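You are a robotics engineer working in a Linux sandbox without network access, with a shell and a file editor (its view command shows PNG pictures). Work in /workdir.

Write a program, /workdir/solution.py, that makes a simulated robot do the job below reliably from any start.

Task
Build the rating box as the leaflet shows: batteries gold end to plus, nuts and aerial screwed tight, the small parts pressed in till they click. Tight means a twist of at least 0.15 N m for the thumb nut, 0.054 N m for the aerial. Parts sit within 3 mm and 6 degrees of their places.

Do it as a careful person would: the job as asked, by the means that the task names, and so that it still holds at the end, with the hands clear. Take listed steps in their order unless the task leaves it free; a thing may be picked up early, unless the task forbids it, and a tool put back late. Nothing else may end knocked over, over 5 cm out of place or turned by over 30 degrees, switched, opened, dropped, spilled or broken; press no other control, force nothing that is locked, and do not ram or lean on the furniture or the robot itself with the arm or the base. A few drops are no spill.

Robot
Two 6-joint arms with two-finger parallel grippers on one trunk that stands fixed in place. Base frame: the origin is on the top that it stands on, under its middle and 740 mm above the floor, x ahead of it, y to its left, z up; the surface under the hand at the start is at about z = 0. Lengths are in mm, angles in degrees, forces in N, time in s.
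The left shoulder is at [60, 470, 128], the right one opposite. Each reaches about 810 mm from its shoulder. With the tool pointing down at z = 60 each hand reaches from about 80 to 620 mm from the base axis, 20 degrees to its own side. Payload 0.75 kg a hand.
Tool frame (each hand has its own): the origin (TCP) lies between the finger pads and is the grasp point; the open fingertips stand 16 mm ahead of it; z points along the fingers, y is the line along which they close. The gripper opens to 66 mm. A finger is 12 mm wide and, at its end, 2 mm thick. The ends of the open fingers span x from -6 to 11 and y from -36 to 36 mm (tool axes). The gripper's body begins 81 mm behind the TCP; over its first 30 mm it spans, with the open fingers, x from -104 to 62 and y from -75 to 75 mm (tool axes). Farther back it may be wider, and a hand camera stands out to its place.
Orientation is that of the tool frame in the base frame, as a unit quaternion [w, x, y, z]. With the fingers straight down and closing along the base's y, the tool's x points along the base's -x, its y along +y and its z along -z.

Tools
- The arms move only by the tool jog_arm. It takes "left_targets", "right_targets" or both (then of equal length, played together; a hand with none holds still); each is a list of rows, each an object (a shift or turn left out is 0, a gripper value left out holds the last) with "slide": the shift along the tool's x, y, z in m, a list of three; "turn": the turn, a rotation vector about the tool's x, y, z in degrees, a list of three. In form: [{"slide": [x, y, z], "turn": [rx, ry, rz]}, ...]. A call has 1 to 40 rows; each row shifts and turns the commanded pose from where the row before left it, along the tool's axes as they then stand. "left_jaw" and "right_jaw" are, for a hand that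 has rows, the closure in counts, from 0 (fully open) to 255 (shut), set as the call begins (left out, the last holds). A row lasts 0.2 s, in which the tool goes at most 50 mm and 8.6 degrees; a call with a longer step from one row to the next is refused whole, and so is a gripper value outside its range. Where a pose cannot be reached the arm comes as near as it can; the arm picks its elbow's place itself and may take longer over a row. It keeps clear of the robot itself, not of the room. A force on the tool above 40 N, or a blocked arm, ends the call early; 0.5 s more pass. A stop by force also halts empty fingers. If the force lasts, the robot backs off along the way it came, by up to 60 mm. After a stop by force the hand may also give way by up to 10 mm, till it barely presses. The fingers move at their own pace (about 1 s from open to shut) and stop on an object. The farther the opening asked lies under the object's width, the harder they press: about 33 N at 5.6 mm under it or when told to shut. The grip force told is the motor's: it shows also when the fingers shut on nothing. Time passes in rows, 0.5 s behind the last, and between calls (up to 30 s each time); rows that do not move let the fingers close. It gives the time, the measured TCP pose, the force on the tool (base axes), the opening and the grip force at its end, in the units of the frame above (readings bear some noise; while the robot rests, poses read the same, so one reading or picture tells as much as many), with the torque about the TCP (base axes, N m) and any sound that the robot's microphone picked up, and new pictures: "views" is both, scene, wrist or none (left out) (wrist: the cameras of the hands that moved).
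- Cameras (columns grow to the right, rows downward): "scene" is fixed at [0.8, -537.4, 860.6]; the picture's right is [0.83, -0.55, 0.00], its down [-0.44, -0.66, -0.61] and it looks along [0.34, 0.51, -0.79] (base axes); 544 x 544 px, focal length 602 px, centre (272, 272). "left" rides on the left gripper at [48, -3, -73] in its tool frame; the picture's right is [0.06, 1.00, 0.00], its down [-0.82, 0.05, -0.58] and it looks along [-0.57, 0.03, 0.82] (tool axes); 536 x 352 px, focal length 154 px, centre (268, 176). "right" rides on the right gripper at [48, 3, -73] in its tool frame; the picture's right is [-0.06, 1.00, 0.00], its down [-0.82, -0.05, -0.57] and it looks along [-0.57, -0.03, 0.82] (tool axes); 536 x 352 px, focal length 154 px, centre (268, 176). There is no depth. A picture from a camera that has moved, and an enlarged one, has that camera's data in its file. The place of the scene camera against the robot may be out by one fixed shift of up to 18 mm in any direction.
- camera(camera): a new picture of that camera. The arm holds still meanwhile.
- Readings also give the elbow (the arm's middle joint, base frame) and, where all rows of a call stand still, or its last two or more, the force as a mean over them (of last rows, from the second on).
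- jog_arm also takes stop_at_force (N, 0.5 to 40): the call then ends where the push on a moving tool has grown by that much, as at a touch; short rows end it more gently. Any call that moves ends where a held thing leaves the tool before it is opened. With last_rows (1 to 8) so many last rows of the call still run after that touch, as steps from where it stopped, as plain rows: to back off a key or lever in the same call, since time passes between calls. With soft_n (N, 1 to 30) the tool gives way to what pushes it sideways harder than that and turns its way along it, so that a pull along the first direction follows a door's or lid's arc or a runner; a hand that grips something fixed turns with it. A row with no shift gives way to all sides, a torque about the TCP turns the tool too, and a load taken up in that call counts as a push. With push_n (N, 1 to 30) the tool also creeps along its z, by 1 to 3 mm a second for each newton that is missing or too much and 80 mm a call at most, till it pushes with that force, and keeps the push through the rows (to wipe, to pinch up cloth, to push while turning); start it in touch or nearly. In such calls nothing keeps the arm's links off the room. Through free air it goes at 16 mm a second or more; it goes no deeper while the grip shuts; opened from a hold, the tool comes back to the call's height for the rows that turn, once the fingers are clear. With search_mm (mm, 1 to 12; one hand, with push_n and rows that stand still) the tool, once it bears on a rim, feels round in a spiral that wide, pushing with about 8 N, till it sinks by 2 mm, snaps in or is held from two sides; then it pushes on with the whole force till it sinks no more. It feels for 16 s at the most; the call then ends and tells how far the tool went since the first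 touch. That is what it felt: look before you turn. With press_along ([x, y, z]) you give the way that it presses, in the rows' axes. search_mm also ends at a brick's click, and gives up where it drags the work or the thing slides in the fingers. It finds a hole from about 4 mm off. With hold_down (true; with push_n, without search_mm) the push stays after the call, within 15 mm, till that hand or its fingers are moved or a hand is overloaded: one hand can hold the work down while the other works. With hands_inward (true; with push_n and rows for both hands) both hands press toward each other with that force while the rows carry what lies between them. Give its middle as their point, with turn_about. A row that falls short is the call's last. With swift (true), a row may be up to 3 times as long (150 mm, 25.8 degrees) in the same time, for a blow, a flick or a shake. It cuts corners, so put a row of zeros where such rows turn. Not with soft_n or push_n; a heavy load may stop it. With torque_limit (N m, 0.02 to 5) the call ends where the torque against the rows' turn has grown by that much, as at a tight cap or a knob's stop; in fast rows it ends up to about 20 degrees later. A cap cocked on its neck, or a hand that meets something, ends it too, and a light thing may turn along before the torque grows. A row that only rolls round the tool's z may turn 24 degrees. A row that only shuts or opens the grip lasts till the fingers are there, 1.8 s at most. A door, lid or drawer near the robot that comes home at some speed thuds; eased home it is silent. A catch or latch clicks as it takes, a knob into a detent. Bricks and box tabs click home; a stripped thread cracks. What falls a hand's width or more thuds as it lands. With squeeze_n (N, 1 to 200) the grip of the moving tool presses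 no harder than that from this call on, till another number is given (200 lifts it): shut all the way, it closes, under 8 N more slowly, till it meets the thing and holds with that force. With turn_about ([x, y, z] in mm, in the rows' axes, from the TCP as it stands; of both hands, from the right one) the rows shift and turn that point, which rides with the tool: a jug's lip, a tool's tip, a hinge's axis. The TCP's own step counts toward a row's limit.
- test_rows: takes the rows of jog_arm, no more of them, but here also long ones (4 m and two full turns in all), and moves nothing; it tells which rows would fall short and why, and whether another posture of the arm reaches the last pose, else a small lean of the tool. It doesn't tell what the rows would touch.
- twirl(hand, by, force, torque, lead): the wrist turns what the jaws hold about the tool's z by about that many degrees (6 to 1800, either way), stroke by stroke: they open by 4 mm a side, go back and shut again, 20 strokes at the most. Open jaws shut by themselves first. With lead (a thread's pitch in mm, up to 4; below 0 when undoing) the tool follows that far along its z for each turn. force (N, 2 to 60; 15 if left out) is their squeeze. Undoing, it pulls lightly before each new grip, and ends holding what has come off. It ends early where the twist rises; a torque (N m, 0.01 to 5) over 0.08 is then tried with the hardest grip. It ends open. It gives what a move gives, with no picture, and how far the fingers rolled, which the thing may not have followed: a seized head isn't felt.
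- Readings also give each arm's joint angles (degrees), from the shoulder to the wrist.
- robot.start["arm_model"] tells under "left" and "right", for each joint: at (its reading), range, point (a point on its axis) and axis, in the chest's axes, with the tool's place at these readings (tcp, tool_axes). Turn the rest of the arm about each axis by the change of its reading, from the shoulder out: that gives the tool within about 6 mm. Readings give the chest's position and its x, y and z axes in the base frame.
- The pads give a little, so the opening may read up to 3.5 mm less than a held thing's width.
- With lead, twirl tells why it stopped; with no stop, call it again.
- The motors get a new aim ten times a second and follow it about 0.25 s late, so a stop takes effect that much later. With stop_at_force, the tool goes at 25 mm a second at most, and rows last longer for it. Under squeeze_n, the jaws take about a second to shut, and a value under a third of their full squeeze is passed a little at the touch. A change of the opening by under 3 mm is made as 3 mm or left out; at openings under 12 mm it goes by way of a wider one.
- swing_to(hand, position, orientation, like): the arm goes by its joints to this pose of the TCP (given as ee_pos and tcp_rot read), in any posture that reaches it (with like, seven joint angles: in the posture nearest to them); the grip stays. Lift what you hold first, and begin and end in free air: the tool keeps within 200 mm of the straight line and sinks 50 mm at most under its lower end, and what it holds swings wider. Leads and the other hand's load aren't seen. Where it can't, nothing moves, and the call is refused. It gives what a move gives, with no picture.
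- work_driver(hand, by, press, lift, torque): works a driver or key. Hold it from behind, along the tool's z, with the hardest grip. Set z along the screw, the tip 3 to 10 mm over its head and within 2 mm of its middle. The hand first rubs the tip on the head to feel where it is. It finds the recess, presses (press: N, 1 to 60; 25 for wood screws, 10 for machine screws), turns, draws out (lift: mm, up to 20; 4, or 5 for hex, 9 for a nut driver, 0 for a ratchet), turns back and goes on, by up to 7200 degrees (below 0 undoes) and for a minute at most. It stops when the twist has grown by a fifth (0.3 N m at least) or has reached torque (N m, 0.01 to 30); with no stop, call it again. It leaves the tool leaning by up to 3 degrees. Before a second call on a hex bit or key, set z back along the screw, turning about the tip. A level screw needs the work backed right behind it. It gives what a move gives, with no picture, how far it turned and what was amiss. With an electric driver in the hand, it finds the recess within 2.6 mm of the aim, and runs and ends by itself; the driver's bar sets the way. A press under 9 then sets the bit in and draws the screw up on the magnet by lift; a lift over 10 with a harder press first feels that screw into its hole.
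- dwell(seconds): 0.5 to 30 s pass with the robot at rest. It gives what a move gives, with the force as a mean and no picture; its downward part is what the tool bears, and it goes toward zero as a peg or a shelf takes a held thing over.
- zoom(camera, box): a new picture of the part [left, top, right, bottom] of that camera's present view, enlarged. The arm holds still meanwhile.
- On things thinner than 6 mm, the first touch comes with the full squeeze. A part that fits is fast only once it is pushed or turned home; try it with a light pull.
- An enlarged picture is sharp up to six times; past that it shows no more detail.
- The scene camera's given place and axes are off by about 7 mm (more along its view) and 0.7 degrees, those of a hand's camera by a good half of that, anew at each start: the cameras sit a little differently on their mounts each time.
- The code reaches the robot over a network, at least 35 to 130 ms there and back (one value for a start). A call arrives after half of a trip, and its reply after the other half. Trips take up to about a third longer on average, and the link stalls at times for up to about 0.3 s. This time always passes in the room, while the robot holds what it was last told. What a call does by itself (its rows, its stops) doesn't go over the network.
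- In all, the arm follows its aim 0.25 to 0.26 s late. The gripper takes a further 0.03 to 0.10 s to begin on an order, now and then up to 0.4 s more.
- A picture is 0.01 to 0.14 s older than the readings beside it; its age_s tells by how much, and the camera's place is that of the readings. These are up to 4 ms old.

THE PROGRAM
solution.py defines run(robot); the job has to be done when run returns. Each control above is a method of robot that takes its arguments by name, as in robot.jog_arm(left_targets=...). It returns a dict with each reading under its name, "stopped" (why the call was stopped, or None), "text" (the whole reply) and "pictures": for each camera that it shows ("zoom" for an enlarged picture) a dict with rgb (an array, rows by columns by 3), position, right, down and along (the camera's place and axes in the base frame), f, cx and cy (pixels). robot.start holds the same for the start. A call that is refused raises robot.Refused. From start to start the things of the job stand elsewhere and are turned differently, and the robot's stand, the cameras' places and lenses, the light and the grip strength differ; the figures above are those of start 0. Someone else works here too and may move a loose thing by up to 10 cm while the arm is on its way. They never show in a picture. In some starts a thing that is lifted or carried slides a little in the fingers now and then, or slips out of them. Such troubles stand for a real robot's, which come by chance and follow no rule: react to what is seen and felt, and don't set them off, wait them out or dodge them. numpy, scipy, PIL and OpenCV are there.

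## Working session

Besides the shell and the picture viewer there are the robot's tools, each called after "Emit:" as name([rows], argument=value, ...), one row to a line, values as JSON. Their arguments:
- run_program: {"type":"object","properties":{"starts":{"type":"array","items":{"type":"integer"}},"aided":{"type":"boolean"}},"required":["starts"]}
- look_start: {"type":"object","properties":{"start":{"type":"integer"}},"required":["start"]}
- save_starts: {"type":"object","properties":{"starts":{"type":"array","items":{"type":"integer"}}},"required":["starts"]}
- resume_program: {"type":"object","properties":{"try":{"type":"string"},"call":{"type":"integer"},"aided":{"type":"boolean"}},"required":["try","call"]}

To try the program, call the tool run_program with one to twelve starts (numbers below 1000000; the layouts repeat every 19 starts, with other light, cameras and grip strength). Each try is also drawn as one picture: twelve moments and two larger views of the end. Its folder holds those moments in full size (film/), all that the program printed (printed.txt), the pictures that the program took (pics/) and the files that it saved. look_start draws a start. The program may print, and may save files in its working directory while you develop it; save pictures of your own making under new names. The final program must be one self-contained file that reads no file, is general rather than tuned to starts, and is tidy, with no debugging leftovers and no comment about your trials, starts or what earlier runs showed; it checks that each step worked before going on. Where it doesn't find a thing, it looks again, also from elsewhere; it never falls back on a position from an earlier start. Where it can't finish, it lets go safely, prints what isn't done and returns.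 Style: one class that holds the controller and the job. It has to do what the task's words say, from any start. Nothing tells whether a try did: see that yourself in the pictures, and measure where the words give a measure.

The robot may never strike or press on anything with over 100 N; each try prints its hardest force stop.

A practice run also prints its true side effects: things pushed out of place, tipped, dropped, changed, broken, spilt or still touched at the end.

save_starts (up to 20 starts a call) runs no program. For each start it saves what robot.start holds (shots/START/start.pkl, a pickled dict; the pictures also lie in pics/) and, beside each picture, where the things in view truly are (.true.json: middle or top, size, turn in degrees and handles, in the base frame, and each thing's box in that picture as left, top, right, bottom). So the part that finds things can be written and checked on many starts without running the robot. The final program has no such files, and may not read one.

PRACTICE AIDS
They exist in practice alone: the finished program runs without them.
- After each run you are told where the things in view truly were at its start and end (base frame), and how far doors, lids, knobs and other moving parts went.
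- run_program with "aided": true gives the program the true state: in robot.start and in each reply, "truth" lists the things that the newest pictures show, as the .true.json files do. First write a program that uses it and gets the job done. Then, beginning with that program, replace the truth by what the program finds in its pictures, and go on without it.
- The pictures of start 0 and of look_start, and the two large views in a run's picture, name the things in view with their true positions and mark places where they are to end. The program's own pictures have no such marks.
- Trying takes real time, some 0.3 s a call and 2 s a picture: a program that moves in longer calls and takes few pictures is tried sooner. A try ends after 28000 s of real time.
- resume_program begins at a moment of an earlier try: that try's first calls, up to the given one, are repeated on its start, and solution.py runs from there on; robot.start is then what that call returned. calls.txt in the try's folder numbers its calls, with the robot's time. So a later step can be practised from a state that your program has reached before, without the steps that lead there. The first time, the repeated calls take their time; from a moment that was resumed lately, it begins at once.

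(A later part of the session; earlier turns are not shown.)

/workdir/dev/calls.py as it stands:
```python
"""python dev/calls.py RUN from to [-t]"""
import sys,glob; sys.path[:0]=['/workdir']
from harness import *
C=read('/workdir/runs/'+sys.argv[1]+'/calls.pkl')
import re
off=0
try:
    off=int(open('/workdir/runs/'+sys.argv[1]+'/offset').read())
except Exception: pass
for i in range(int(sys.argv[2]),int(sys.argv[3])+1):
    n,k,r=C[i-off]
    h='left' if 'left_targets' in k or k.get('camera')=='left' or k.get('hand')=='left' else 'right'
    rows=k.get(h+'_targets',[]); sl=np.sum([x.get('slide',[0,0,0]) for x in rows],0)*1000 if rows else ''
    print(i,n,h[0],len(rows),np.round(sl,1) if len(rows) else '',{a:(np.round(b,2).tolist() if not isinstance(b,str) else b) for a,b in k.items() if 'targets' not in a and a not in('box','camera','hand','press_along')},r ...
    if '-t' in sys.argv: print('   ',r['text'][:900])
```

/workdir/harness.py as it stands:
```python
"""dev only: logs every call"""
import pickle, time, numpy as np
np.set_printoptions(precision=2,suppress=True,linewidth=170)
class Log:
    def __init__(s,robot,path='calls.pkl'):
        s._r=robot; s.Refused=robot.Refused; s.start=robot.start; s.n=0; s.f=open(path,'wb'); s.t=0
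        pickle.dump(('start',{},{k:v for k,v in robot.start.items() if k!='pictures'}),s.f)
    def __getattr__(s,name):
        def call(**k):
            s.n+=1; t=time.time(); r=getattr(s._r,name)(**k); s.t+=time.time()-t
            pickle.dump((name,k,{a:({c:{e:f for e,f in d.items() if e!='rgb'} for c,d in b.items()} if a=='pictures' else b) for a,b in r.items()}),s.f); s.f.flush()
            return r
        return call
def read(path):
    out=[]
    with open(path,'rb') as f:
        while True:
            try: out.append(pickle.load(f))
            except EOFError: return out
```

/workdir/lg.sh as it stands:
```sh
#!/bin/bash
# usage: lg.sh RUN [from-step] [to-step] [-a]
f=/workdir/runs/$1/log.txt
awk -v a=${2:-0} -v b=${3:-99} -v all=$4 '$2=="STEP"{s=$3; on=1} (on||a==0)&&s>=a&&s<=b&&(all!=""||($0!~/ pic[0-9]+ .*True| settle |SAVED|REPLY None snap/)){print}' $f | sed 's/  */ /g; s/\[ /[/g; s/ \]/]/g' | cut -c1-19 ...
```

Emit:
run_program(starts=[31,32,33,34,35,36,37,38,20,21,22,25], aided=true)

```text
start 31: the program ran to its end; ended at 1726 s after 755 calls; force stops 0; side effects: none; picture: runs/052_start31/film.png
truly, at the start (base frame, mm): rating box chassis middle [354.0, 19.0, 33.0], turned -94.0 degrees; circuit board middle [182.0, 265.0, 22.0], turned -107.0 degrees; rating box hood middle [459.0, 56.0, 28.0], turned -89.0 degrees; battery middle [372.0, 340.0, 15.0], turned -104.0 degrees; battery middle [421.0, 328.0, 15.0], turned -104.0 degrees; radio module middle [323.0, 267.0, 8.0], turned 176.0 degrees; buzzer middle [208.0, 403.0, 8.0], turned -110.0 degrees; thumb nut middle [170.0, 57.0, 9.0], turned 75.0 degrees; thumb nut middle [243.0, 43.0, 9.0], turned -140.0 degrees; red push button middle [197.0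, -128.0, 12.0], turned -40.0 degrees; orange push button middle [534.0, -307.0, 12.0], turned -98.0 degrees; yellow push button middle [452.0, -302.0, 12.0], turned -165.0 degrees; green push button middle [428.0, -200.0, 12.0], turned 46.0 degrees; blue push button middle [310.0, -309.0, 12.0], turned -169.0 degrees; volume knob middle [237.0, -338.0, 9.0], turned 46.0 degrees; lamp lens middle [246.0, -2.0, 10.0], turned 5.0 degrees
truly, at the end (base frame, mm): rating box chassis middle [353.0, 19.0, 33.0], turned -94.0 degrees; circuit board middle [349.0, -40.0, 24.0], turned -94.0 degrees; rating box hood middle [354.0, 19.0, 37.0], turned -94.0 degrees; battery middle [357.0, 63.0, 21.0], turned -94.0 degrees; battery middle [361.0, 127.0, 21.0], turned -95.0 degrees; radio module middle [350.0, -16.0, 31.0], turned -95.0 degrees; buzzer middle [347.0, -68.0, 31.0], turned 6.0 degrees; thumb nut middle [342.0, -133.0, 62.0], turned -84.0 degrees; thumb nut middle [365.0, 171.0, 62.0], turned 161.0 degrees; red push button middle [363.0, 92.0, 54.0], turned -45.0 degrees; orange push button middle [360.0, 57.0, 54.0], turned -44.0 degrees; yellow push button middle [358.0, 23.0, 54.0], turned -110.0 degrees; green push button middle [355.0, -12.0, 54.0], turned 80.0 degrees; blue push button middle [353.0, -47.0, 54.0], turned -129.0 degrees; volume knob middle [366.0, 131.0, 62.0], turned -44.0 degrees; lamp lens middle [350.0, -79.0, 58.0], turned 125.0 degrees
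radio: the radio is not where it was
knob: the knob slipped out of the fingers
The rating box is built.

start 32: the program ran to its end; ended at 1719 s after 747 calls; force stops 0; side effects: none; picture: runs/052_start32/film.png
truly, at the start (base frame, mm): rating box chassis middle [273.0, 67.0, 33.0], turned -91.0 degrees; circuit board middle [192.0, 282.0, 22.0], turned -94.0 degrees; rating box hood middle [414.0, -116.0, 28.0], turned 98.0 degrees; battery middle [364.0, 313.0, 15.0], turned -84.0 degrees; battery middle [414.0, 317.0, 15.0], turned -84.0 degrees; radio module middle [132.0, -113.0, 8.0], turned 94.0 degrees; buzzer middle [199.0, -122.0, 8.0], turned 164.0 degrees; thumb nut middle [171.0, 46.0, 9.0], turned 106.0 degrees; thumb nut middle [99.0, -180.0, 9.0], turned -36.0 degrees; red push button middle [191.0, -16.0, 12.0], turned -104.0 degrees; orange push button middle [289.0, -273.0, 12.0], turned -14.0 degrees; yellow push button middle [299.0, -215.0, 12.0], turned 173.0 degrees; green push button middle [427.0, 94.0, 12.0], turned 147.0 degrees; blue push button middle [216.0, -298.0, 12.0], turned 29.0 degrees; volume knob middle [203.0, 150.0, 9.0], turned -162.0 degrees; lamp lens middle [351.0, -50.0, 10.0], turned 2.0 degrees
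truly, at the end (base frame, mm): rating box chassis middle [271.0, 68.0, 33.0], turned -91.0 degrees; rating box hood middle [271.0, 67.0, 37.0], turned -91.0 degrees; battery middle [273.0, 176.0, 21.0], turned -92.0 degrees; battery middle [272.0, 112.0, 21.0], turned -91.0 degrees; thumb nut middle [274.0, 220.0, 62.0], turned 94.0 degrees; thumb nut middle [268.0, -84.0, 62.0], turned -123.0 degrees; red push button middle [276.0, 141.0, 54.0], turned -164.0 degrees; orange push button middle [275.0, 106.0, 54.0], turned -45.0 degrees; yellow push button middle [275.0, 71.0, 54.0], turned -157.0 degrees; green push button middle [274.0, 36.0, 54.0], turned -140.0 degrees; blue push button middle [274.0, 1.0, 54.0], turned 58.0 degrees; volume knob middle [277.0, 180.0, 62.0], turned -28.0 degrees; lamp lens middle [273.0, -31.0, 58.0], turned -170.0 degrees; aerial middle [273.0, -55.0, 90.0], turned 139.0 degrees; board rest middle [192.0, 282.0, 9.0], turned -94.0 degrees; cell cradle middle [387.0, 315.0, 5.0], turned -85.0 degrees
The rating box is built.

start 33: the program ran to its end; ended at 527 s after 336 calls; force stops 0; side effects: none; picture: runs/052_start33/film.png
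truly, at the start (base frame, mm): rating box chassis middle [362.0, 137.0, 33.0], turned -88.0 degrees; circuit board middle [207.0, 428.0, 22.0], turned -95.0 degrees; rating box hood middle [485.0, 165.0, 28.0], turned 89.0 degrees; battery middle [426.0, 419.0, 15.0], turned -119.0 degrees; battery middle [470.0, 395.0, 15.0], turned -119.0 degrees; radio module middle [191.0, 107.0, 8.0], turned 126.0 degrees; buzzer middle [109.0, 41.0, 8.0], turned -12.0 degrees; thumb nut middle [85.0, 182.0, 9.0], turned -146.0 degrees; thumb nut middle [250.0, 17.0, 9.0], turned -140.0 degrees; red push button middle [208.0, -289.0, 12.0], turned -73.0 degrees; orange push button middle [384.0, -112.0, 12.0], turned 6.0 degrees; yellow push button middle [538.0, -166.0, 12.0], turned -146.0 degrees; green push button middle [466.0, -160.0, 12.0], turned -98.0 degrees; blue push button middle [326.0, -80.0, 12.0], turned 165.0 degrees; volume knob middle [105.0, -61.0, 9.0], turned 140.0 degrees; lamp lens middle [273.0, -51.0, 10.0], turned 105.0 degrees
truly, at the end (base frame, mm): rating box chassis middle [362.0, 137.0, 33.0], turned -88.0 degrees; circuit board middle [207.0, 428.0, 22.0], turned -95.0 degrees; rating box hood middle [485.0, 165.0, 28.0], turned 89.0 degrees; battery middle [358.0, 245.0, 21.0], turned -88.0 degrees; battery middle [360.0, 181.0, 21.0], turned -88.0 degrees; radio module middle [191.0, 107.0, 8.0], turned 126.0 degrees; buzzer middle [109.0, 41.0, 8.0], turned -12.0 degrees; thumb nut middle [85.0, 182.0, 9.0], turned -146.0 degrees; thumb nut middle [250.0, 17.0, 9.0], turned -140.0 degrees; red push button middle [208.0, -289.0, 12.0], turned -73.0 degrees; orange push button middle [384.0, -112.0, 12.0], turned 6.0 degrees; green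 push button middle [466.0, -160.0, 12.0], turned -98.0 degrees; blue push button middle [326.0, -80.0, 12.0], turned 165.0 degrees; volume knob middle [105.0, -61.0, 9.0], turned 140.0 degrees; lamp lens middle [273.0, -51.0, 10.0], turned 105.0 degrees; aerial middle [261.0, -176.0, 42.0], turned -177.0 degrees
board: the fingers missed the board
board: the fingers missed the board
board: the fingers missed the board
board: the fingers missed the board
board: no hand can bring the board to its place
board: no hand can bring the board to its place
board: no hand can bring the board to its place
board: no hand can bring the board to its place

start 34: the program ran to its end; ended at 2158 s after 898 calls; force stops 0; side effects: none; picture: runs/052_start34/film.png
truly, at the start (base frame, mm): rating box chassis middle [340.0, -32.0, 33.0], turned 92.0 degrees; circuit board middle [247.0, 323.0, 22.0], turned -69.0 degrees; rating box hood middle [440.0, 70.0, 28.0], turned -90.0 degrees; battery middle [326.0, 287.0, 15.0], turned -95.0 degrees; battery middle [375.0, 283.0, 15.0], turned -95.0 degrees; radio module middle [474.0, 340.0, 8.0], turned 121.0 degrees; buzzer middle [497.0, 38.0, 8.0], turned -8.0 degrees; thumb nut middle [90.0, -51.0, 9.0], turned 145.0 degrees; thumb nut middle [139.0, 268.0, 9.0], turned -11.0 degrees; red push button middle [504.0, -170.0, 12.0], turned -60.0 degrees; orange push button middle [259.0, -126.0, 12.0], turned -83.0 degrees; yellow push button middle [149.0, -157.0, 12.0], turned 68.0 degrees; green push button middle [394.0, -284.0, 12.0], turned -178.0 degrees; blue push button middle [206.0, 15.0, 12.0], turned 53.0 degrees; volume knob middle [153.0, -300.0, 9.0], turned -134.0 degrees; lamp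 lens middle [217.0, 113.0, 10.0], turned 177.0 degrees
truly, at the end (base frame, mm): rating box chassis middle [339.0, -32.0, 33.0], turned 92.0 degrees; circuit board middle [337.0, 27.0, 24.0], turned 93.0 degrees; rating box hood middle [339.0, -33.0, 37.0], turned 92.0 degrees; battery middle [341.0, -76.0, 21.0], turned 92.0 degrees; battery middle [344.0, -140.0, 21.0], turned 92.0 degrees; buzzer middle [336.0, 55.0, 31.0], turned -64.0 degrees; thumb nut middle [345.0, -184.0, 62.0], turned 96.0 degrees; thumb nut middle [334.0, 119.0, 62.0], turned -139.0 degrees; red push button middle [338.0, -107.0, 54.0], turned 65.0 degrees; orange push button middle [337.0, -72.0, 54.0], turned -4.0 degrees; yellow push button middle [335.0, -37.0, 54.0], turned 69.0 degrees; green push button middle [334.0, -2.0, 54.0], turned -130.0 degrees; blue push button middle [333.0, 33.0, 54.0], turned 50.0 degrees; volume knob middle [340.0, -146.0, 62.0], turned -133.0 degrees; lamp lens middle [331.0, 65.0, 58.0], turned -100.0 degrees; aerial middle [330.0, 89.0, 90.0], turned -43.0 degrees
hood: the hood would not go in
aerial: the aerial did not stay in its place
The rating box is built.

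start 35: the program ran to its end; ended at 1627 s after 720 calls; force stops 0; side effects: none; picture: runs/052_start35/film.png
truly, at the start (base frame, mm): rating box chassis middle [265.0, 20.0, 33.0], turned -90.0 degrees; circuit board middle [167.0, 269.0, 22.0], turned -61.0 degrees; rating box hood middle [379.0, -244.0, 28.0], turned 91.0 degrees; battery middle [399.0, 282.0, 15.0], turned -68.0 degrees; battery middle [446.0, 300.0, 15.0], turned -68.0 degrees; radio module middle [362.0, -20.0, 8.0], turned -154.0 degrees; buzzer middle [274.0, 296.0, 8.0], turned -129.0 degrees; thumb nut middle [194.0, 27.0, 9.0], turned 48.0 degrees; thumb nut middle [185.0, -101.0, 9.0], turned -171.0 degrees; red push button middle [111.0, -239.0, 12.0], turned 150.0 degrees; orange push button middle [273.0, -309.0, 12.0], turned -16.0 degrees; yellow push button middle [166.0, -260.0, 12.0], turned -116.0 degrees; green push button middle [304.0, -244.0, 12.0], turned 48.0 degrees; blue push button middle [205.0, -190.0, 12.0], turned -49.0 degrees; volume knob middle [427.0, 84.0, 9.0], turned 142.0 degrees; lamp lens middle [146.0, -9.0, 10.0], turned -58.0 degrees
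truly, at the end (base frame, mm): rating box chassis middle [263.0, 19.0, 33.0], turned -90.0 degrees; rating box hood middle [263.0, 19.0, 37.0], turned -90.0 degrees; battery middle [264.0, 127.0, 21.0], turned -90.0 degrees; battery middle [263.0, 63.0, 21.0], turned -90.0 degrees; radio module middle [263.0, -15.0, 31.0], turned -90.0 degrees; buzzer middle [263.0, -68.0, 31.0], turned 139.0 degrees; thumb nut middle [264.0, 171.0, 62.0], turned -50.0 degrees; thumb nut middle [263.0, -133.0, 62.0], turned 158.0 degrees; red push button middle [268.0, 93.0, 54.0], turned 44.0 degrees; orange push button middle [268.0, 58.0, 54.0], turned 81.0 degrees; yellow push button middle [267.0, 23.0, 54.0], turned -100.0 degrees; green push button middle [267.0, -12.0, 54.0], turned 79.0 degrees; blue push button middle [267.0, -47.0, 54.0], turned 12.0 degrees; volume knob middle [268.0, 132.0, 62.0], turned -103.0 degrees; lamp lens middle [267.0, -79.0, 58.0], turned 164.0 degrees; aerial middle [267.0, -103.0, 91.0], turned 97.0 degrees
red: the red is not where it was
The rating box is built.

start 36: the program ran to its end; ended at 1509 s after 702 calls; force stops 0; side effects: none; picture: runs/052_start36/film.png
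truly, at the start (base frame, mm): rating box chassis middle [359.0, 140.0, 33.0], turned -101.0 degrees; circuit board middle [275.0, 411.0, 22.0], turned -77.0 degrees; rating box hood middle [480.0, 79.0, 28.0], turned -90.0 degrees; battery middle [391.0, 404.0, 15.0], turned -83.0 degrees; battery middle [440.0, 410.0, 15.0], turned -83.0 degrees; radio module middle [201.0, 344.0, 8.0], turned -122.0 degrees; buzzer middle [296.0, 509.0, 8.0], turned 62.0 degrees; thumb nut middle [202.0, -117.0, 9.0], turned 92.0 degrees; thumb nut middle [338.0, 378.0, 9.0], turned -90.0 degrees; red push button middle [188.0, -328.0, 12.0], turned -113.0 degrees; orange push button middle [561.0, -127.0, 12.0], turned -121.0 degrees; yellow push button middle [247.0, -236.0, 12.0], turned 115.0 degrees; green push button middle [395.0, -293.0, 12.0], turned 128.0 degrees; blue push button middle [180.0, -47.0, 12.0], turned 79.0 degrees; volume knob middle [271.0, -162.0, 9.0], turned 141.0 degrees; lamp lens middle [247.0, 86.0, 10.0], turned -68.0 degrees
truly, at the end (base frame, mm): rating box chassis middle [358.0, 139.0, 33.0], turned -100.0 degrees; circuit board middle [347.0, 81.0, 24.0], turned -100.0 degrees; rating box hood middle [358.0, 140.0, 37.0], turned -100.0 degrees; battery middle [378.0, 245.0, 21.0], turned -100.0 degrees; radio module middle [351.0, 104.0, 31.0], turned -101.0 degrees; buzzer middle [342.0, 53.0, 31.0], turned 16.0 degrees; thumb nut middle [331.0, -10.0, 62.0], turned -50.0 degrees; thumb nut middle [386.0, 289.0, 62.0], turned -115.0 degrees; red push button middle [375.0, 212.0, 54.0], turned -143.0 degrees; orange push button middle [369.0, 177.0, 54.0], turned -96.0 degrees; yellow push button middle [363.0, 143.0, 54.0], turned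 -172.0 degrees; green push button middle [356.0, 108.0, 54.0], turned -105.0 degrees; blue push button middle [350.0, 74.0, 54.0], turned 70.0 degrees; volume knob middle [382.0, 250.0, 62.0], turned 99.0 degrees; lamp lens middle [344.0, 42.0, 58.0], turned 160.0 degrees; aerial middle [340.0, 19.0, 90.0], turned -75.0 degrees
aerial: a pose is out of reach
The rating box is built.

start 37: the program ran to its end; ended at 1904 s after 846 calls; force stops 0; side effects: none; picture: runs/052_start37/film.png
truly, at the start (base frame, mm): rating box chassis middle [361.0, -28.0, 33.0], turned 97.0 degrees; circuit board middle [174.0, 254.0, 22.0], turned -88.0 degrees; rating box hood middle [481.0, 40.0, 28.0], turned -91.0 degrees; battery middle [461.0, 303.0, 15.0], turned -67.0 degrees; battery middle [507.0, 323.0, 15.0], turned -67.0 degrees; radio module middle [250.0, -88.0, 8.0], turned -166.0 degrees; buzzer middle [269.0, 313.0, 8.0], turned 88.0 degrees; thumb nut middle [335.0, 267.0, 9.0], turned 45.0 degrees; thumb nut middle [422.0, -248.0, 9.0], turned 172.0 degrees; red push button middle [540.0, -329.0, 12.0], turned -34.0 degrees; orange push button middle [92.0, -71.0, 12.0], turned -177.0 degrees; yellow push button middle [256.0, -324.0, 12.0], turned 149.0 degrees; green push button middle [490.0, -213.0, 12.0], turned -99.0 degrees; blue push button middle [165.0, 32.0, 12.0], turned 157.0 degrees; volume knob middle [131.0, -256.0, 9.0], turned -146.0 degrees; lamp lens middle [368.0, -466.0, 10.0], turned 179.0 degrees
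truly, at the end (base frame, mm): rating box chassis middle [361.0, -27.0, 33.0], turned 96.0 degrees; rating box hood middle [360.0, -27.0, 37.0], turned 96.0 degrees; radio module middle [356.0, 9.0, 31.0], turned 96.0 degrees; buzzer middle [350.0, 61.0, 31.0], turned 75.0 degrees; thumb nut middle [344.0, 124.0, 62.0], turned -110.0 degrees; thumb nut middle [377.0, -178.0, 62.0], turned 101.0 degrees; red push button middle [364.0, -101.0, 54.0], turned 39.0 degrees; orange push button middle [360.0, -67.0, 54.0], turned -74.0 degrees; yellow push button middle [357.0, -32.0, 54.0], turned -160.0 degrees; green push button middle [353.0, 3.0, 54.0], turned -32.0 degrees; blue push button middle [349.0, 38.0, 54.0], turned 162.0 degrees; volume knob middle [368.0, -140.0, 62.0], turned -156.0 degrees; lamp lens middle [346.0, 70.0, 58.0], turned 2.0 degrees; aerial middle [343.0, 94.0, 90.0], turned -147.0 degrees; board rest middle [174.0, 254.0, 9.0], turned -88.0 degrees; aerial holder middle [354.0, -270.0, 6.0], turned -104.0 degrees
The rating box is built.

start 38: the program ran to its end; ended at 1573 s after 693 calls; force stops 0; side effects: none; picture: runs/052_start38/film.png
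truly, at the start (base frame, mm): rating box chassis middle [363.0, 20.0, 33.0], turned -83.0 degrees; circuit board middle [309.0, 278.0, 22.0], turned -78.0 degrees; rating box hood middle [491.0, 26.0, 28.0], turned -88.0 degrees; battery middle [385.0, 309.0, 15.0], turned -77.0 degrees; battery middle [434.0, 320.0, 15.0], turned -77.0 degrees; radio module middle [129.0, 310.0, 8.0], turned -27.0 degrees; buzzer middle [198.0, 73.0, 8.0], turned -68.0 degrees; thumb nut middle [132.0, 98.0, 9.0], turned 162.0 degrees; thumb nut middle [186.0, 240.0, 9.0], turned -13.0 degrees; red push button middle [260.0, -108.0, 12.0], turned -95.0 degrees; orange push button middle [515.0, -377.0, 12.0], turned 170.0 degrees; yellow push button middle [415.0, -296.0, 12.0], turned 139.0 degrees; green push button middle [222.0, -285.0, 12.0], turned 146.0 degrees; blue push button middle [436.0, -383.0, 12.0], turned 160.0 degrees; volume knob middle [228.0, -176.0, 9.0], turned -62.0 degrees; lamp lens middle [249.0, 43.0, 10.0], turned -14.0 degrees
truly, at the end (base frame, mm): rating box chassis middle [362.0, 20.0, 33.0], turned -82.0 degrees; circuit board middle [370.0, -40.0, 24.0], turned -82.0 degrees; rating box hood middle [362.0, 20.0, 37.0], turned -82.0 degrees; battery middle [348.0, 127.0, 21.0], turned -83.0 degrees; buzzer middle [374.0, -68.0, 31.0], turned -91.0 degrees; thumb nut middle [382.0, -131.0, 62.0], turned -149.0 degrees; thumb nut middle [342.0, 171.0, 62.0], turned -28.0 degrees; red push button middle [356.0, 94.0, 54.0], turned -87.0 degrees; orange push button middle [361.0, 59.0, 54.0], turned -148.0 degrees; yellow push button middle [365.0, 25.0, 54.0], turned -169.0 degrees; green push button middle [370.0, -10.0, 54.0], turned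 94.0 degrees; blue push button middle [375.0, -45.0, 54.0], turned -131.0 degrees; volume knob middle [351.0, 133.0, 62.0], turned -130.0 degrees; lamp lens middle [379.0, -76.0, 58.0], turned 126.0 degrees; aerial middle [382.0, -100.0, 90.0], turned 161.0 degrees; board rest middle [309.0, 278.0, 9.0], turned -78.0 degrees
The rating box is built.

start 20: the program ran to its end; ended at 1807 s after 799 calls; force stops 0; side effects: none; picture: runs/052_start20/film.png
truly, at the start (base frame, mm): rating box chassis middle [321.0, -67.0, 33.0], turned -92.0 degrees; circuit board middle [206.0, 241.0, 22.0], turned -110.0 degrees; rating box hood middle [423.0, -17.0, 28.0], turned -92.0 degrees; battery middle [361.0, 235.0, 15.0], turned -116.0 degrees; battery middle [406.0, 213.0, 15.0], turned -116.0 degrees; radio module middle [489.0, 126.0, 8.0], turned -164.0 degrees; buzzer middle [241.0, 7.0, 8.0], turned 63.0 degrees; thumb nut middle [87.0, -34.0, 9.0], turned -54.0 degrees; thumb nut middle [178.0, 0.0, 9.0], turned -150.0 degrees; red push button middle [247.0, -376.0, 12.0], turned 155.0 degrees; orange push button middle [189.0, -159.0, 12.0], turned 32.0 degrees; yellow push button middle [204.0, -102.0, 12.0], turned 133.0 degrees; green push button middle [348.0, -508.0, 12.0], turned 175.0 degrees; blue push button middle [468.0, -226.0, 12.0], turned -8.0 degrees; volume knob middle [418.0, -228.0, 9.0], turned -152.0 degrees; lamp lens middle [276.0, -475.0, 10.0], turned 166.0 degrees
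truly, at the end (base frame, mm): rating box chassis middle [324.0, -68.0, 33.0], turned -91.0 degrees; rating box hood middle [324.0, -68.0, 37.0], turned -91.0 degrees; battery middle [325.0, -24.0, 21.0], turned -91.0 degrees; battery middle [326.0, 40.0, 21.0], turned -91.0 degrees; radio module middle [324.0, -104.0, 31.0], turned -91.0 degrees; thumb nut middle [322.0, -220.0, 62.0], turned -62.0 degrees; red push button middle [329.0, 6.0, 54.0], turned 91.0 degrees; orange push button middle [329.0, -29.0, 54.0], turned 33.0 degrees; yellow push button middle [328.0, -64.0, 54.0], turned 133.0 degrees; green push button middle [328.0, -99.0, 54.0], turned -110.0 degrees; blue push button middle [327.0, -134.0, 54.0], turned -82.0 degrees; volume knob middle [330.0, 45.0, 62.0], turned -86.0 degrees; lamp lens middle [327.0, -166.0, 58.0], turned -132.0 degrees; aerial middle [326.0, -190.0, 90.0], turned 35.0 degrees; aerial holder middle [213.0, -295.0, 6.0], turned -100.0 degrees; board rest middle [206.0, 241.0, 9.0], turned -110.0 degrees
The rating box is built.

start 21: the program ran to its end; ended at 1666 s after 746 calls; force stops 0; side effects: none; picture: runs/052_start21/film.png
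truly, at the start (base frame, mm): rating box chassis middle [296.0, 46.0, 33.0], turned 90.0 degrees; circuit board middle [232.0, 347.0, 22.0], turned -108.0 degrees; rating box hood middle [393.0, 8.0, 28.0], turned 89.0 degrees; battery middle [373.0, 258.0, 15.0], turned -94.0 degrees; battery middle [423.0, 255.0, 15.0], turned -94.0 degrees; radio module middle [356.0, 328.0, 8.0], turned 180.0 degrees; buzzer middle [468.0, 161.0, 8.0], turned 106.0 degrees; thumb nut middle [134.0, -181.0, 9.0], turned -107.0 degrees; thumb nut middle [282.0, -194.0, 9.0], turned -138.0 degrees; red push button middle [337.0, -233.0, 12.0], turned 146.0 degrees; orange push button middle [92.0, -297.0, 12.0], turned 159.0 degrees; yellow push button middle [410.0, -228.0, 12.0], turned 18.0 degrees; green push button middle [196.0, 2.0, 12.0], turned -51.0 degrees; blue push button middle [503.0, -268.0, 12.0], turned 147.0 degrees; volume knob middle [312.0, -350.0, 9.0], turned 124.0 degrees; lamp lens middle [226.0, -312.0, 10.0], turned 95.0 degrees
truly, at the end (base frame, mm): rating box chassis middle [295.0, 46.0, 33.0], turned 90.0 degrees; circuit board middle [295.0, 106.0, 24.0], turned 90.0 degrees; rating box hood middle [295.0, 46.0, 37.0], turned 90.0 degrees; battery middle [294.0, -62.0, 22.0], turned 90.0 degrees; battery middle [295.0, 2.0, 21.0], turned 89.0 degrees; radio module middle [295.0, 82.0, 32.0], turned 89.0 degrees; buzzer middle [296.0, 134.0, 31.0], turned 36.0 degrees; thumb nut middle [296.0, 198.0, 62.0], turned -96.0 degrees; thumb nut middle [294.0, -106.0, 62.0], turned 157.0 degrees; red push button middle [290.0, -28.0, 54.0], turned 174.0 degrees; orange push button middle [291.0, 7.0, 54.0], turned 7.0 degrees; yellow push button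 middle [291.0, 42.0, 54.0], turned 62.0 degrees; green push button middle [291.0, 77.0, 54.0], turned -53.0 degrees; blue push button middle [291.0, 112.0, 54.0], turned -153.0 degrees; volume knob middle [290.0, -67.0, 62.0], turned 149.0 degrees; lamp lens middle [292.0, 144.0, 58.0], turned 170.0 degrees
The rating box is built.

start 22: the program ran to its end; ended at 2025 s after 892 calls; force stops 0; side effects: none; picture: runs/052_start22/film.png
truly, at the start (base frame, mm): rating box chassis middle [315.0, 88.0, 33.0], turned -88.0 degrees; circuit board middle [178.0, 341.0, 22.0], turned -75.0 degrees; rating box hood middle [408.0, -7.0, 28.0], turned -92.0 degrees; battery middle [430.0, 322.0, 15.0], turned -77.0 degrees; battery middle [479.0, 334.0, 15.0], turned -77.0 degrees; radio module middle [266.0, 311.0, 8.0], turned 0.0 degrees; buzzer middle [258.0, -146.0, 8.0], turned -137.0 degrees; thumb nut middle [310.0, -130.0, 9.0], turned 48.0 degrees; thumb nut middle [160.0, 122.0, 9.0], turned 67.0 degrees; red push button middle [140.0, -239.0, 12.0], turned -126.0 degrees; orange push button middle [473.0, -240.0, 12.0], turned 63.0 degrees; yellow push button middle [385.0, -293.0, 12.0], turned 105.0 degrees; green push button middle [220.0, 68.0, 12.0], turned -22.0 degrees; blue push button middle [135.0, -46.0, 12.0], turned 28.0 degrees; volume knob middle [133.0, -169.0, 9.0], turned -47.0 degrees; lamp lens middle [149.0, 61.0, 10.0], turned 150.0 degrees
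truly, at the end (base frame, mm): rating box chassis middle [312.0, 86.0, 33.0], turned -87.0 degrees; circuit board middle [314.0, 26.0, 24.0], turned -87.0 degrees; rating box hood middle [311.0, 87.0, 37.0], turned -87.0 degrees; radio module middle [313.0, 50.0, 31.0], turned -87.0 degrees; buzzer middle [316.0, -2.0, 31.0], turned -119.0 degrees; thumb nut middle [319.0, -66.0, 62.0], turned -82.0 degrees; thumb nut middle [304.0, 238.0, 62.0], turned -31.0 degrees; red push button middle [311.0, 161.0, 54.0], turned 147.0 degrees; orange push button middle [313.0, 126.0, 54.0], turned -171.0 degrees; yellow push button middle [315.0, 91.0, 54.0], turned 89.0 degrees; green push button middle [317.0, 56.0, 54.0], turned -20.0 degrees; blue push button middle [319.0, 21.0, 54.0], turned 62.0 degrees; volume knob middle [309.0, 200.0, 62.0], turned -43.0 degrees; lamp lens middle [320.0, -11.0, 58.0], turned -41.0 degrees; aerial middle [321.0, -35.0, 90.0], turned 104.0 degrees; board rest middle [178.0, 341.0, 9.0], turned -75.0 degrees
hood: the hood slipped out of the fingers
The rating box is built.

start 25: the program ran to its end; ended at 1707 s after 737 calls; force stops 0; side effects: none; picture: runs/052_start25/film.png
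truly, at the start (base frame, mm): rating box chassis middle [211.0, 63.0, 33.0], turned 96.0 degrees; circuit board middle [34.0, 296.0, 22.0], turned -67.0 degrees; rating box hood middle [331.0, 32.0, 28.0], turned -93.0 degrees; battery middle [242.0, 342.0, 15.0], turned -107.0 degrees; battery middle [290.0, 327.0, 15.0], turned -107.0 degrees; radio module middle [113.0, 66.0, 8.0], turned -152.0 degrees; buzzer middle [360.0, 285.0, 8.0], turned 86.0 degrees; thumb nut middle [77.0, -72.0, 9.0], turned 113.0 degrees; thumb nut middle [84.0, -5.0, 9.0], turned -18.0 degrees; red push button middle [213.0, -243.0, 12.0], turned 68.0 degrees; orange push button middle [301.0, -370.0, 12.0], turned 64.0 degrees; yellow push button middle [290.0, -171.0, 12.0], turned -10.0 degrees; green push button middle [135.0, -305.0, 12.0], turned 79.0 degrees; volume knob middle [261.0, -294.0, 9.0], turned 140.0 degrees; lamp lens middle [372.0, -216.0, 10.0], turned -147.0 degrees; aerial middle [-29.0, -164.0, 42.0], turned 161.0 degrees
truly, at the end (base frame, mm): rating box chassis middle [210.0, 62.0, 33.0], turned 96.0 degrees; rating box hood middle [210.0, 62.0, 37.0], turned 96.0 degrees; battery middle [215.0, 18.0, 21.0], turned 95.0 degrees; battery middle [222.0, -45.0, 21.0], turned 96.0 degrees; buzzer middle [202.0, 150.0, 31.0], turned 138.0 degrees; thumb nut middle [226.0, -89.0, 62.0], turned 178.0 degrees; thumb nut middle [194.0, 213.0, 62.0], turned 163.0 degrees; red push button middle [214.0, -12.0, 54.0], turned 84.0 degrees; orange push button middle [210.0, 22.0, 54.0], turned 136.0 degrees; yellow push button middle [207.0, 57.0, 54.0], turned 42.0 degrees; green push button middle [203.0, 92.0, 54.0], turned -22.0 degrees; blue push button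 middle [199.0, 127.0, 54.0], turned 85.0 degrees; volume knob middle [218.0, -51.0, 62.0], turned -179.0 degrees; lamp lens middle [196.0, 159.0, 58.0], turned 180.0 degrees; aerial middle [194.0, 183.0, 90.0], turned -104.0 degrees; cell cradle middle [265.0, 335.0, 5.0], turned -107.0 degrees
The rating box is built.
```

```bash
cd /workdir; ./lg.sh 052_start33 2 2 -a | head -50; grep -h SLID runs/052*/log.txt | cut -c1-150 | head -50
```

```text
108 STEP 2 board
108 PLAN board left cost 5.8 final True from [201. 432. 18.] to [359. 80. 20.] pitch 10 0s
110 pic31 chassis True score 0.91 share 0.93 moved [1.4 1.5 1. 0.1 -0. 0.]
111 settle 1 [0.3 -0.2 0.8] [-0.4 -0.1 0.1]
112 pic32 chassis True score 0.86 share 0.89 moved [-0.3 -0.6 -0. -0.1 0.1 -0.]
113 settle 1 [-0.2 -0.5 -0.5] [0.2 -0. 0.1]
114 pic33 chassis True score 0.86 share 0.88 moved [0.2 0.2 0.2 0. -0. 0.]
117 pic34 board True score 0.93 share 0.99 moved [-1.9 -1.5 0.5 0.4 0.1 0.1]
131 settle 14 [9.8 -4.1 26.2] [-1. -0.4 0.3]
132 pic35 board True score 0.95 share 0.99 moved [-0. -0.2 0.1 0.1 -0.1 -0.]
146 settle 14 [7.4 -3.8 20.5] [-0.8 -0.8 -0.7]
152 CLASP board False open 12.0 pad [198.5 428.5 19.4]
152 SETBACK RuntimeError: the fingers missed the board []
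152 SAVED setback152
155 pic36 chassis True score 0.87 share 0.85 moved [-1.1 -1.1 0.2 -0.1 0.2 -0.]
159 pic38 chassis True score 0.87 share 0.86 moved [1. -1.5 0.8 -0.2 -0. -0.]
159 SIGHTED [36, 37, 38] [(0.88, 0, [197, 431, 22]), (0.85, 0, [197, 431, 4]), (0.81, 180, [200, 435, 4]), (0.8, 180, [195, 432, 4])]
159 pic36 board True score 0.94 share 0.97 moved [-0. 0.1 0.2 -0.1 0.9 0.]
159 pic37 board True score 0.90 share 0.99 moved [1. 0.7 0.4 -0. -0.5 0.1]
163 EXAMINE [39, 40] [(0.9, 0, [198, 429, 22]), (0.85, 180, [199, 428, 4]), (0.85, 180, [200, 436, 4]), (0.76, 0, [200, 453, 22])]
163 pic39 board True score 0.91 share 0.95 moved [-0.3 0.5 -0.2 0.7 0.4 0.1]
163 pic40 board True score 0.94 share 0.96 moved [0.1 -0. 0.1 -0.4 -0.1 -0.1]
164 FOUND board ([198.0, 429.0, 22.0], 0) pics 36-40 true ['([207.0, 428.0, 22.0], 0)']
164 PLAN board left cost 7.1 final True from [198. 429. 18.] to [360. 81. 20.] pitch 20 0s
166 pic41 chassis True score 0.91 share 0.92 moved [0.7 -0.2 0.2 -0.2 0.1 -0.]
168 settle 2 [-0.7 0.2 1.3] [-0.1 0. -0.3]
169 pic42 chassis True score 0.88 share 0.88 moved [-0.4 -0.4 -0.2 -0.1 0.1 -0.]
170 settle 1 [0.9 0.1 -0.2] [-0.1 -0.1 0.1]
171 pic43 chassis True score 0.86 share 0.86 moved [0.1 -0.4 -0. -0. 0. 0.]
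174 pic44 board True score 0.92 share 0.99 moved [1.7 0.9 0.6 0.4 -0.5 -0.3]
188 settle 14 [10.3 -11. 27.8] [-0.8 0. 0.4]
189 pic45 board True score 0.94 share 0.98 moved [0. 0.1 0.1 0.1 -0. 0.1]
203 settle 14 [9.2 -7.2 23.8] [-1.4 -0.8 0.2]
209 CLASP board False open 12.0 pad [198.4 428.9 19.1]
209 SETBACK RuntimeError: the fingers missed the board []
209 SAVED setback209
212 pic46 chassis True score 0.88 share 0.86 moved [-1.4 -0.2 -0.2 -0. 0.2 0.]
216 pic48 chassis True score 0.89 share 0.85 moved [0.7 -1. 0.5 -0.2 0.1 0.]
216 SIGHTED [46, 47, 48] [(0.82, 0, [198, 431, 22]), (0.8, 0, [197, 432, 4]), (0.79, 0, [201, 454, 22]), (0.73, 180, [200, 435, 4])]
216 pic46 board True score 0.93 share 0.97 moved [-0. 0.1 0.1 0. 0.8 0.]
216 pic47 board True score 0.89 share 0.98 moved [0.4 0.3 0.3 -0.1 -0.4 0.]
220 EXAMINE [49, 50] [(0.86, 0, [198, 429, 22]), (0.8, 180, [201, 449, 4]), (0.8, 180, [197, 402, 4]), (0.79, 180, [199, 428, 4])]
220 pic49 board True score 0.92 share 0.96 moved [-0.4 0.6 -0.1 0.7 0.3 -0.]
220 pic50 board True score 0.94 share 0.97 moved [0.2 -0.1 0.1 -0.4 -0.3 0.]
221 FOUND board ([198.0, 429.0, 22.0], 0) pics 46-50 true ['([207.0, 428.0, 22.0], 0)']
221 PLAN board left cost 7.4 final True from [198. 429. 18.] to [360. 81. 20.] pitch 20 0s
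223 pic51 chassis True score 0.83 share 0.86 moved [-0.9 -2. -0.4 -0.4 0.4 -0.2]
224 settle 1 [2. 0.6 3.7] [-0.1 -0.1 0.2]
225 pic52 chassis True score 0.82 share 0.81 moved [-0.9 -0.5 -0.5 0.1 0.3 -0.1]
226 settle 1 [1.1 0.4 -1.9] [0. 0.1 -0.]
507 SLID orange [ 1.1  0.1 -0.4] [ 1. -6.  0.] pic 89 tilt 7 true [0]
535 SLID yellow [ 0.6 -0.1 -1.3] [ 0. -9.  0.] pic 95 tilt 9 true [2]
687 SLID lens [ 1.9 -0.1  0.9] [0. 0. 0.] pic 122 tilt 1 true [2]
697 SLID lens [-4.4 -0.   5.9] [0. 0. 0.] pic 125 tilt 0 true [2]
733 SLID aerial [6.4 0.1 2.6] [  1. -18.   0.] pic 133 tilt 19 true [3]
167 SLID buzzer [-0.7  0.  -0.9] [ 1.  4. -0.] pic 46 tilt 4 true [2]
487 SLID orange [-1.   0.1  0.1] [ 1. -9. -2.] pic 86 tilt 10 true [2]
490 SLID orange [ 0.8 -0.1 -0.3] [ 0.  3. -0.] pic 87 tilt 3 true [9]
514 SLID yellow [-0.6  0.   0.5] [ 1.  4. -0.] pic 91 tilt 5 true [0]
652 SLID lens [-3.2  0.4  5.3] [0. 0. 0.] pic 120 tilt 0 true [2]
205 SLID buzzer [-0.3 -0.   0.3] [-0.  4.  0.] pic 60 tilt 4 true [1]
582 SLID orange [-0.3  0.3 -2.7] [ 1. -8. -0.] pic 111 tilt 8 true [13]
656 SLID yellow [-0.5 -0.1  1.3] [-0. -4.  0.] pic 129 tilt 5 true [5]
662 SLID yellow [-3.2 -0.   4.5] [ 0. -0. -0.] pic 131 tilt 4 true [4]
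181 SLID buzzer [ 0.2 -0.1 -0.2] [ 0.  4. -0.] pic 58 tilt 4 true [0]
500 SLID yellow [-0.7  0.1  1.3] [-1.  4.  0.] pic 102 tilt 4 true [1]
522 SLID green [-1.1 -0.1  0.1] [ 0. -6. -0.] pic 107 tilt 5 true [0]
74 SLID battery [0.1 0.  2.8] [ 0. -1.  0.] pic 25 tilt 90 true [13, 11]
460 SLID red [-0.3 -0.3  0.5] [-0.  3.  0.] pic 88 tilt 2 true [1]
469 SLID red [1.9 0.1 0.9] [ 0.  0. -0.] pic 90 tilt 0 true [4]
491 SLID orange [ 0.5  0.1 -1.2] [ 1.  7. -1.] pic 95 tilt 7 true [1]
520 SLID yellow [-0.8 -0.   0.4] [ 0.  3. -0.] pic 100 tilt 4 true [1]
528 SLID yellow [-0.2  0.   0. ] [-2. -4.  0.] pic 102 tilt 4 true [4]
181 SLID buzzer [-0.4  0.  -0.2] [-0.  3.  0.] pic 49 tilt 3 true [0]
519 SLID yellow [-0.3  0.1  0.9] [-1.  3.  1.] pic 92 tilt 3 true [0]
670 SLID lens [-1.2 -0.   1.7] [0. 0. 0.] pic 121 tilt 0 true [1]
159 SLID radio [-0.2  0.1  2.1] [-0.  1. -0.] pic 44 tilt 0 true [1]
542 SLID orange [ 0.4  0.1 -0.4] [ 1. -8.  0.] pic 104 tilt 9 true [2]
561 SLID yellow [-0.3 -0.1 -0.9] [-1.  3. -0.] pic 108 tilt 3 true [1]
685 SLID lens [-2.4 -0.  -2.4] [-0.  0.  0.] pic 130 tilt 90 true [91]
810 SLID aerial [0.7 0.  0.2] [ 0. -5.  0.] pic 159 tilt 87 true []
832 SLID aerial [ 2.   0.6 -1.9] [-0.  2. -1.] pic 162 tilt 2 true []
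178 SLID buzzer [ 0.4  0.  -0.6] [ 0.  3. -0.] pic 46 tilt 3 true [0]
467 SLID orange [0. 0. 1.] [ 0.  5. -0.] pic 89 tilt 5 true [0]
492 SLID yellow [-0.2  0.  -0.4] [ 1. -6.  0.] pic 95 tilt 6 true [1]
479 SLID yellow [ 0.3  0.1 -0.6] [ 0.  3. -0.] pic 95 tilt 3 true [1]
485 SLID yellow [ 1.6 -0.   1. ] [-0.  4.  0.] pic 96 tilt 3 true [1]
617 SLID lens [ 2.3 -0.   2.1] [0. 0. 0.] pic 121 tilt 0 true [2]
204 SLID buzzer [-1.2 -0.  -0.2] [-0.  3.  0.] pic 49 tilt 4 true [0]
215 SLID buzzer [ 0.3  0.  -0.8] [ 0.  3. -0.] pic 51 tilt 4 true [2]
200 SLID hood [-0.7  0.  -0. ] [0. 3. 0.] pic 58 tilt 2 true [3]
204 SLID hood [-0.7  0.  -0. ] [0. 3. 0.] pic 59 tilt 2 true [3]
418 SLID red [-0.  0.  1.] [ 1.  4. -1.] pic 80 tilt 4 true [0]
445 SLID orange [-0.5 -0.  -0.5] [ 1.  4. -1.] pic 86 tilt 4 true [1]
508 SLID green [ 0.5 -0.2  1.7] [-2.  3.  1.] pic 98 tilt 3 true [1]
565 SLID knob [ 0.2 -0.   0.2] [-0.  4.  0.] pic 111 tilt 3 true [5]
589 SLID lens [-1.6  0.2 -2.7] [ 0.  0. -0.] pic 115 tilt 89 true [89]
```

```bash
cd /workdir; cat > dev/sl.py <<'E'
import sys,glob,re
for f in sorted(glob.glob(sys.argv[1]+'/log.txt')):
    L=open(f).read().split('\n')
    for i,l in enumerate(L):
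        if ' SLID ' in l:
            m=re.search(r'SLID (\w+) \[(.*?)\] \[(.*?)\] pic (\d+) (.*)',l); k=m[1]; d=[float(x) for x in m[2].split()]; r=[float(x) for x in m[3].split()]
            sh=[re.search(r'share (\S+)',x)[1]+('' if 'True' in x else 'F') for x in L[max(0,i-3):i] if f'pic{m[4]} {k} ' in x]
            if max(map(abs,r))>=5 or max(map(abs,d))>2.4: print(f[9:16],l.split()[0],k,d,r[1],sh[-2:],m[5])
E
python dev/sl.py 'runs/052*'; python dev/calls.py 052_start33 118 119 -t | cut -c1-900
```

```text
start20 507 orange [1.1, 0.1, -0.4] -6.0 ['0.67', '0.77'] tilt 7 true [0]
start20 535 yellow [0.6, -0.1, -1.3] -9.0 ['0.67', '0.79'] tilt 9 true [2]
start20 697 lens [-4.4, -0.0, 5.9] 0.0 ['0.55', '0.71'] tilt 0 true [2]
start20 733 aerial [6.4, 0.1, 2.6] -18.0 ['0.53', '0.66'] tilt 19 true [3]
start21 487 orange [-1.0, 0.1, 0.1] -9.0 ['0.79', '0.88'] tilt 10 true [2]
start21 652 lens [-3.2, 0.4, 5.3] 0.0 ['0.49', '0.81'] tilt 0 true [2]
start22 582 orange [-0.3, 0.3, -2.7] -8.0 ['0.59', '0.68'] tilt 8 true [13]
start22 662 yellow [-3.2, -0.0, 4.5] -0.0 ['0.67', '0.77'] tilt 4 true [4]
start25 522 green [-1.1, -0.1, 0.1] -6.0 ['0.89', '0.89'] tilt 5 true [0]
start31 74 battery [0.1, 0.0, 2.8] -1.0 ['0.91', '0.91'] tilt 90 true [13, 11]
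start31 491 orange [0.5, 0.1, -1.2] 7.0 ['0.64', '0.73'] tilt 7 true [1]
start34 542 orange [0.4, 0.1, -0.4] -8.0 ['0.63', '0.75'] tilt 9 true [2]
start34 810 aerial [0.7, 0.0, 0.2] -5.0 ['0.69', '0.69'] tilt 87 true []
start35 467 orange [0.0, 0.0, 1.0] 5.0 ['0.69', '0.69'] tilt 5 true [0]
start35 492 yellow [-0.2, 0.0, -0.4] -6.0 ['0.79', '0.76'] tilt 6 true [1]
start38 589 lens [-1.6, 0.2, -2.7] 0.0 ['0.89', '0.89'] tilt 89 true [89]
118 jog_arm l 12 [  2.3 -15.3  31.9] {} 227.2 [211.4, 412.4, 72.2] [0.7, -1.2, 0.4] 66.0  
    time_s: 227.2
left_ee_pos: [211.4, 412.4, 72.2]
left_tcp_rot: [-0.028, 0.717, 0.695, 0.039]
left_wrist_force: [0.7, -1.2, 0.4]
left_wrist_torque: [-0.01, 0.03, 0.05]
left_opening: 66.0
left_grip_force: 0.1
left_joint angles: [27.2, -29.2, 0.0, 148.7, -5.9, 62.2, -61.8]
left_elbow: [-23.9, 513.0, 419.0]
left hand out of reach, approached as far as the arm can: row 1 (row 1: the arm would meet the robot's body; short by 6.0 mm and 0.0 degrees)
right_ee_pos: [228.3, -429.2, 250.5]
right_tcp_rot: [0.015, 0.023, 0.999, 0.016]
right_wrist_force: [-0.2, -0.6, -0.3]
right_wrist_torque: [-0.02, 0.01, 0.0]
right_opening: 66.0
right_grip_force: 0.0
right_joint angles: [12.0, -36.5, 0.0, 117.8, 1.4, 96.6, 14.8]
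right_elbow: [-67.9, -497.0, 404.8]
left joints allow a turn about the tool's z of: [110.0, -230.0]
chest position: [0.0, -0.0, 128.0]
chest axes: [[1.0, 0.0, 0.0], [0.0, 1.0, 0.0], [0.0, 0.0
119 jog_arm l 11 [  2.2 -12.   27.3] {} 227.9 [211.3, 412.5, 72.1] [2.2, -0.9, -1.1] 66.0  
    time_s: 227.9
left_ee_pos: [211.3, 412.5, 72.1]
left_tcp_rot: [-0.028, 0.717, 0.695, 0.039]
left_wrist_force: [2.2, -0.9, -1.1]
left_wrist_torque: [0.01, 0.03, 0.05]
left_opening: 66.0
left_grip_force: 0.1
left_joint angles: [27.2, -29.2, 0.0, 148.7, -5.9, 62.2, -61.8]
left_elbow: [-23.9, 513.0, 419.0]
left hand out of reach, approached as far as the arm can: row 1 (row 1: the arm would meet the robot's body; short by 7.0 mm and 1.0 degrees)
right_ee_pos: [228.3, -429.2, 250.5]
right_tcp_rot: [0.015, 0.023, 0.999, 0.016]
right_wrist_force: [-0.6, 0.0, 0.5]
right_wrist_torque: [-0.03, 0.01, 0.01]
right_opening: 66.0
right_grip_force: 0.1
right_joint angles: [12.0, -36.5, 0.0, 117.8, 1.4, 96.6, 14.8]
right_elbow: [-67.9, -497.0, 404.8]
left joints allow a turn about the tool's z of: [110.0, -230.0]
chest position: [0.0, -0.0, 128.0]
chest axes: [[1.0, 0.0, 0.0], [0.0, 1.0, 0.0], [0.0, 0.0,
```

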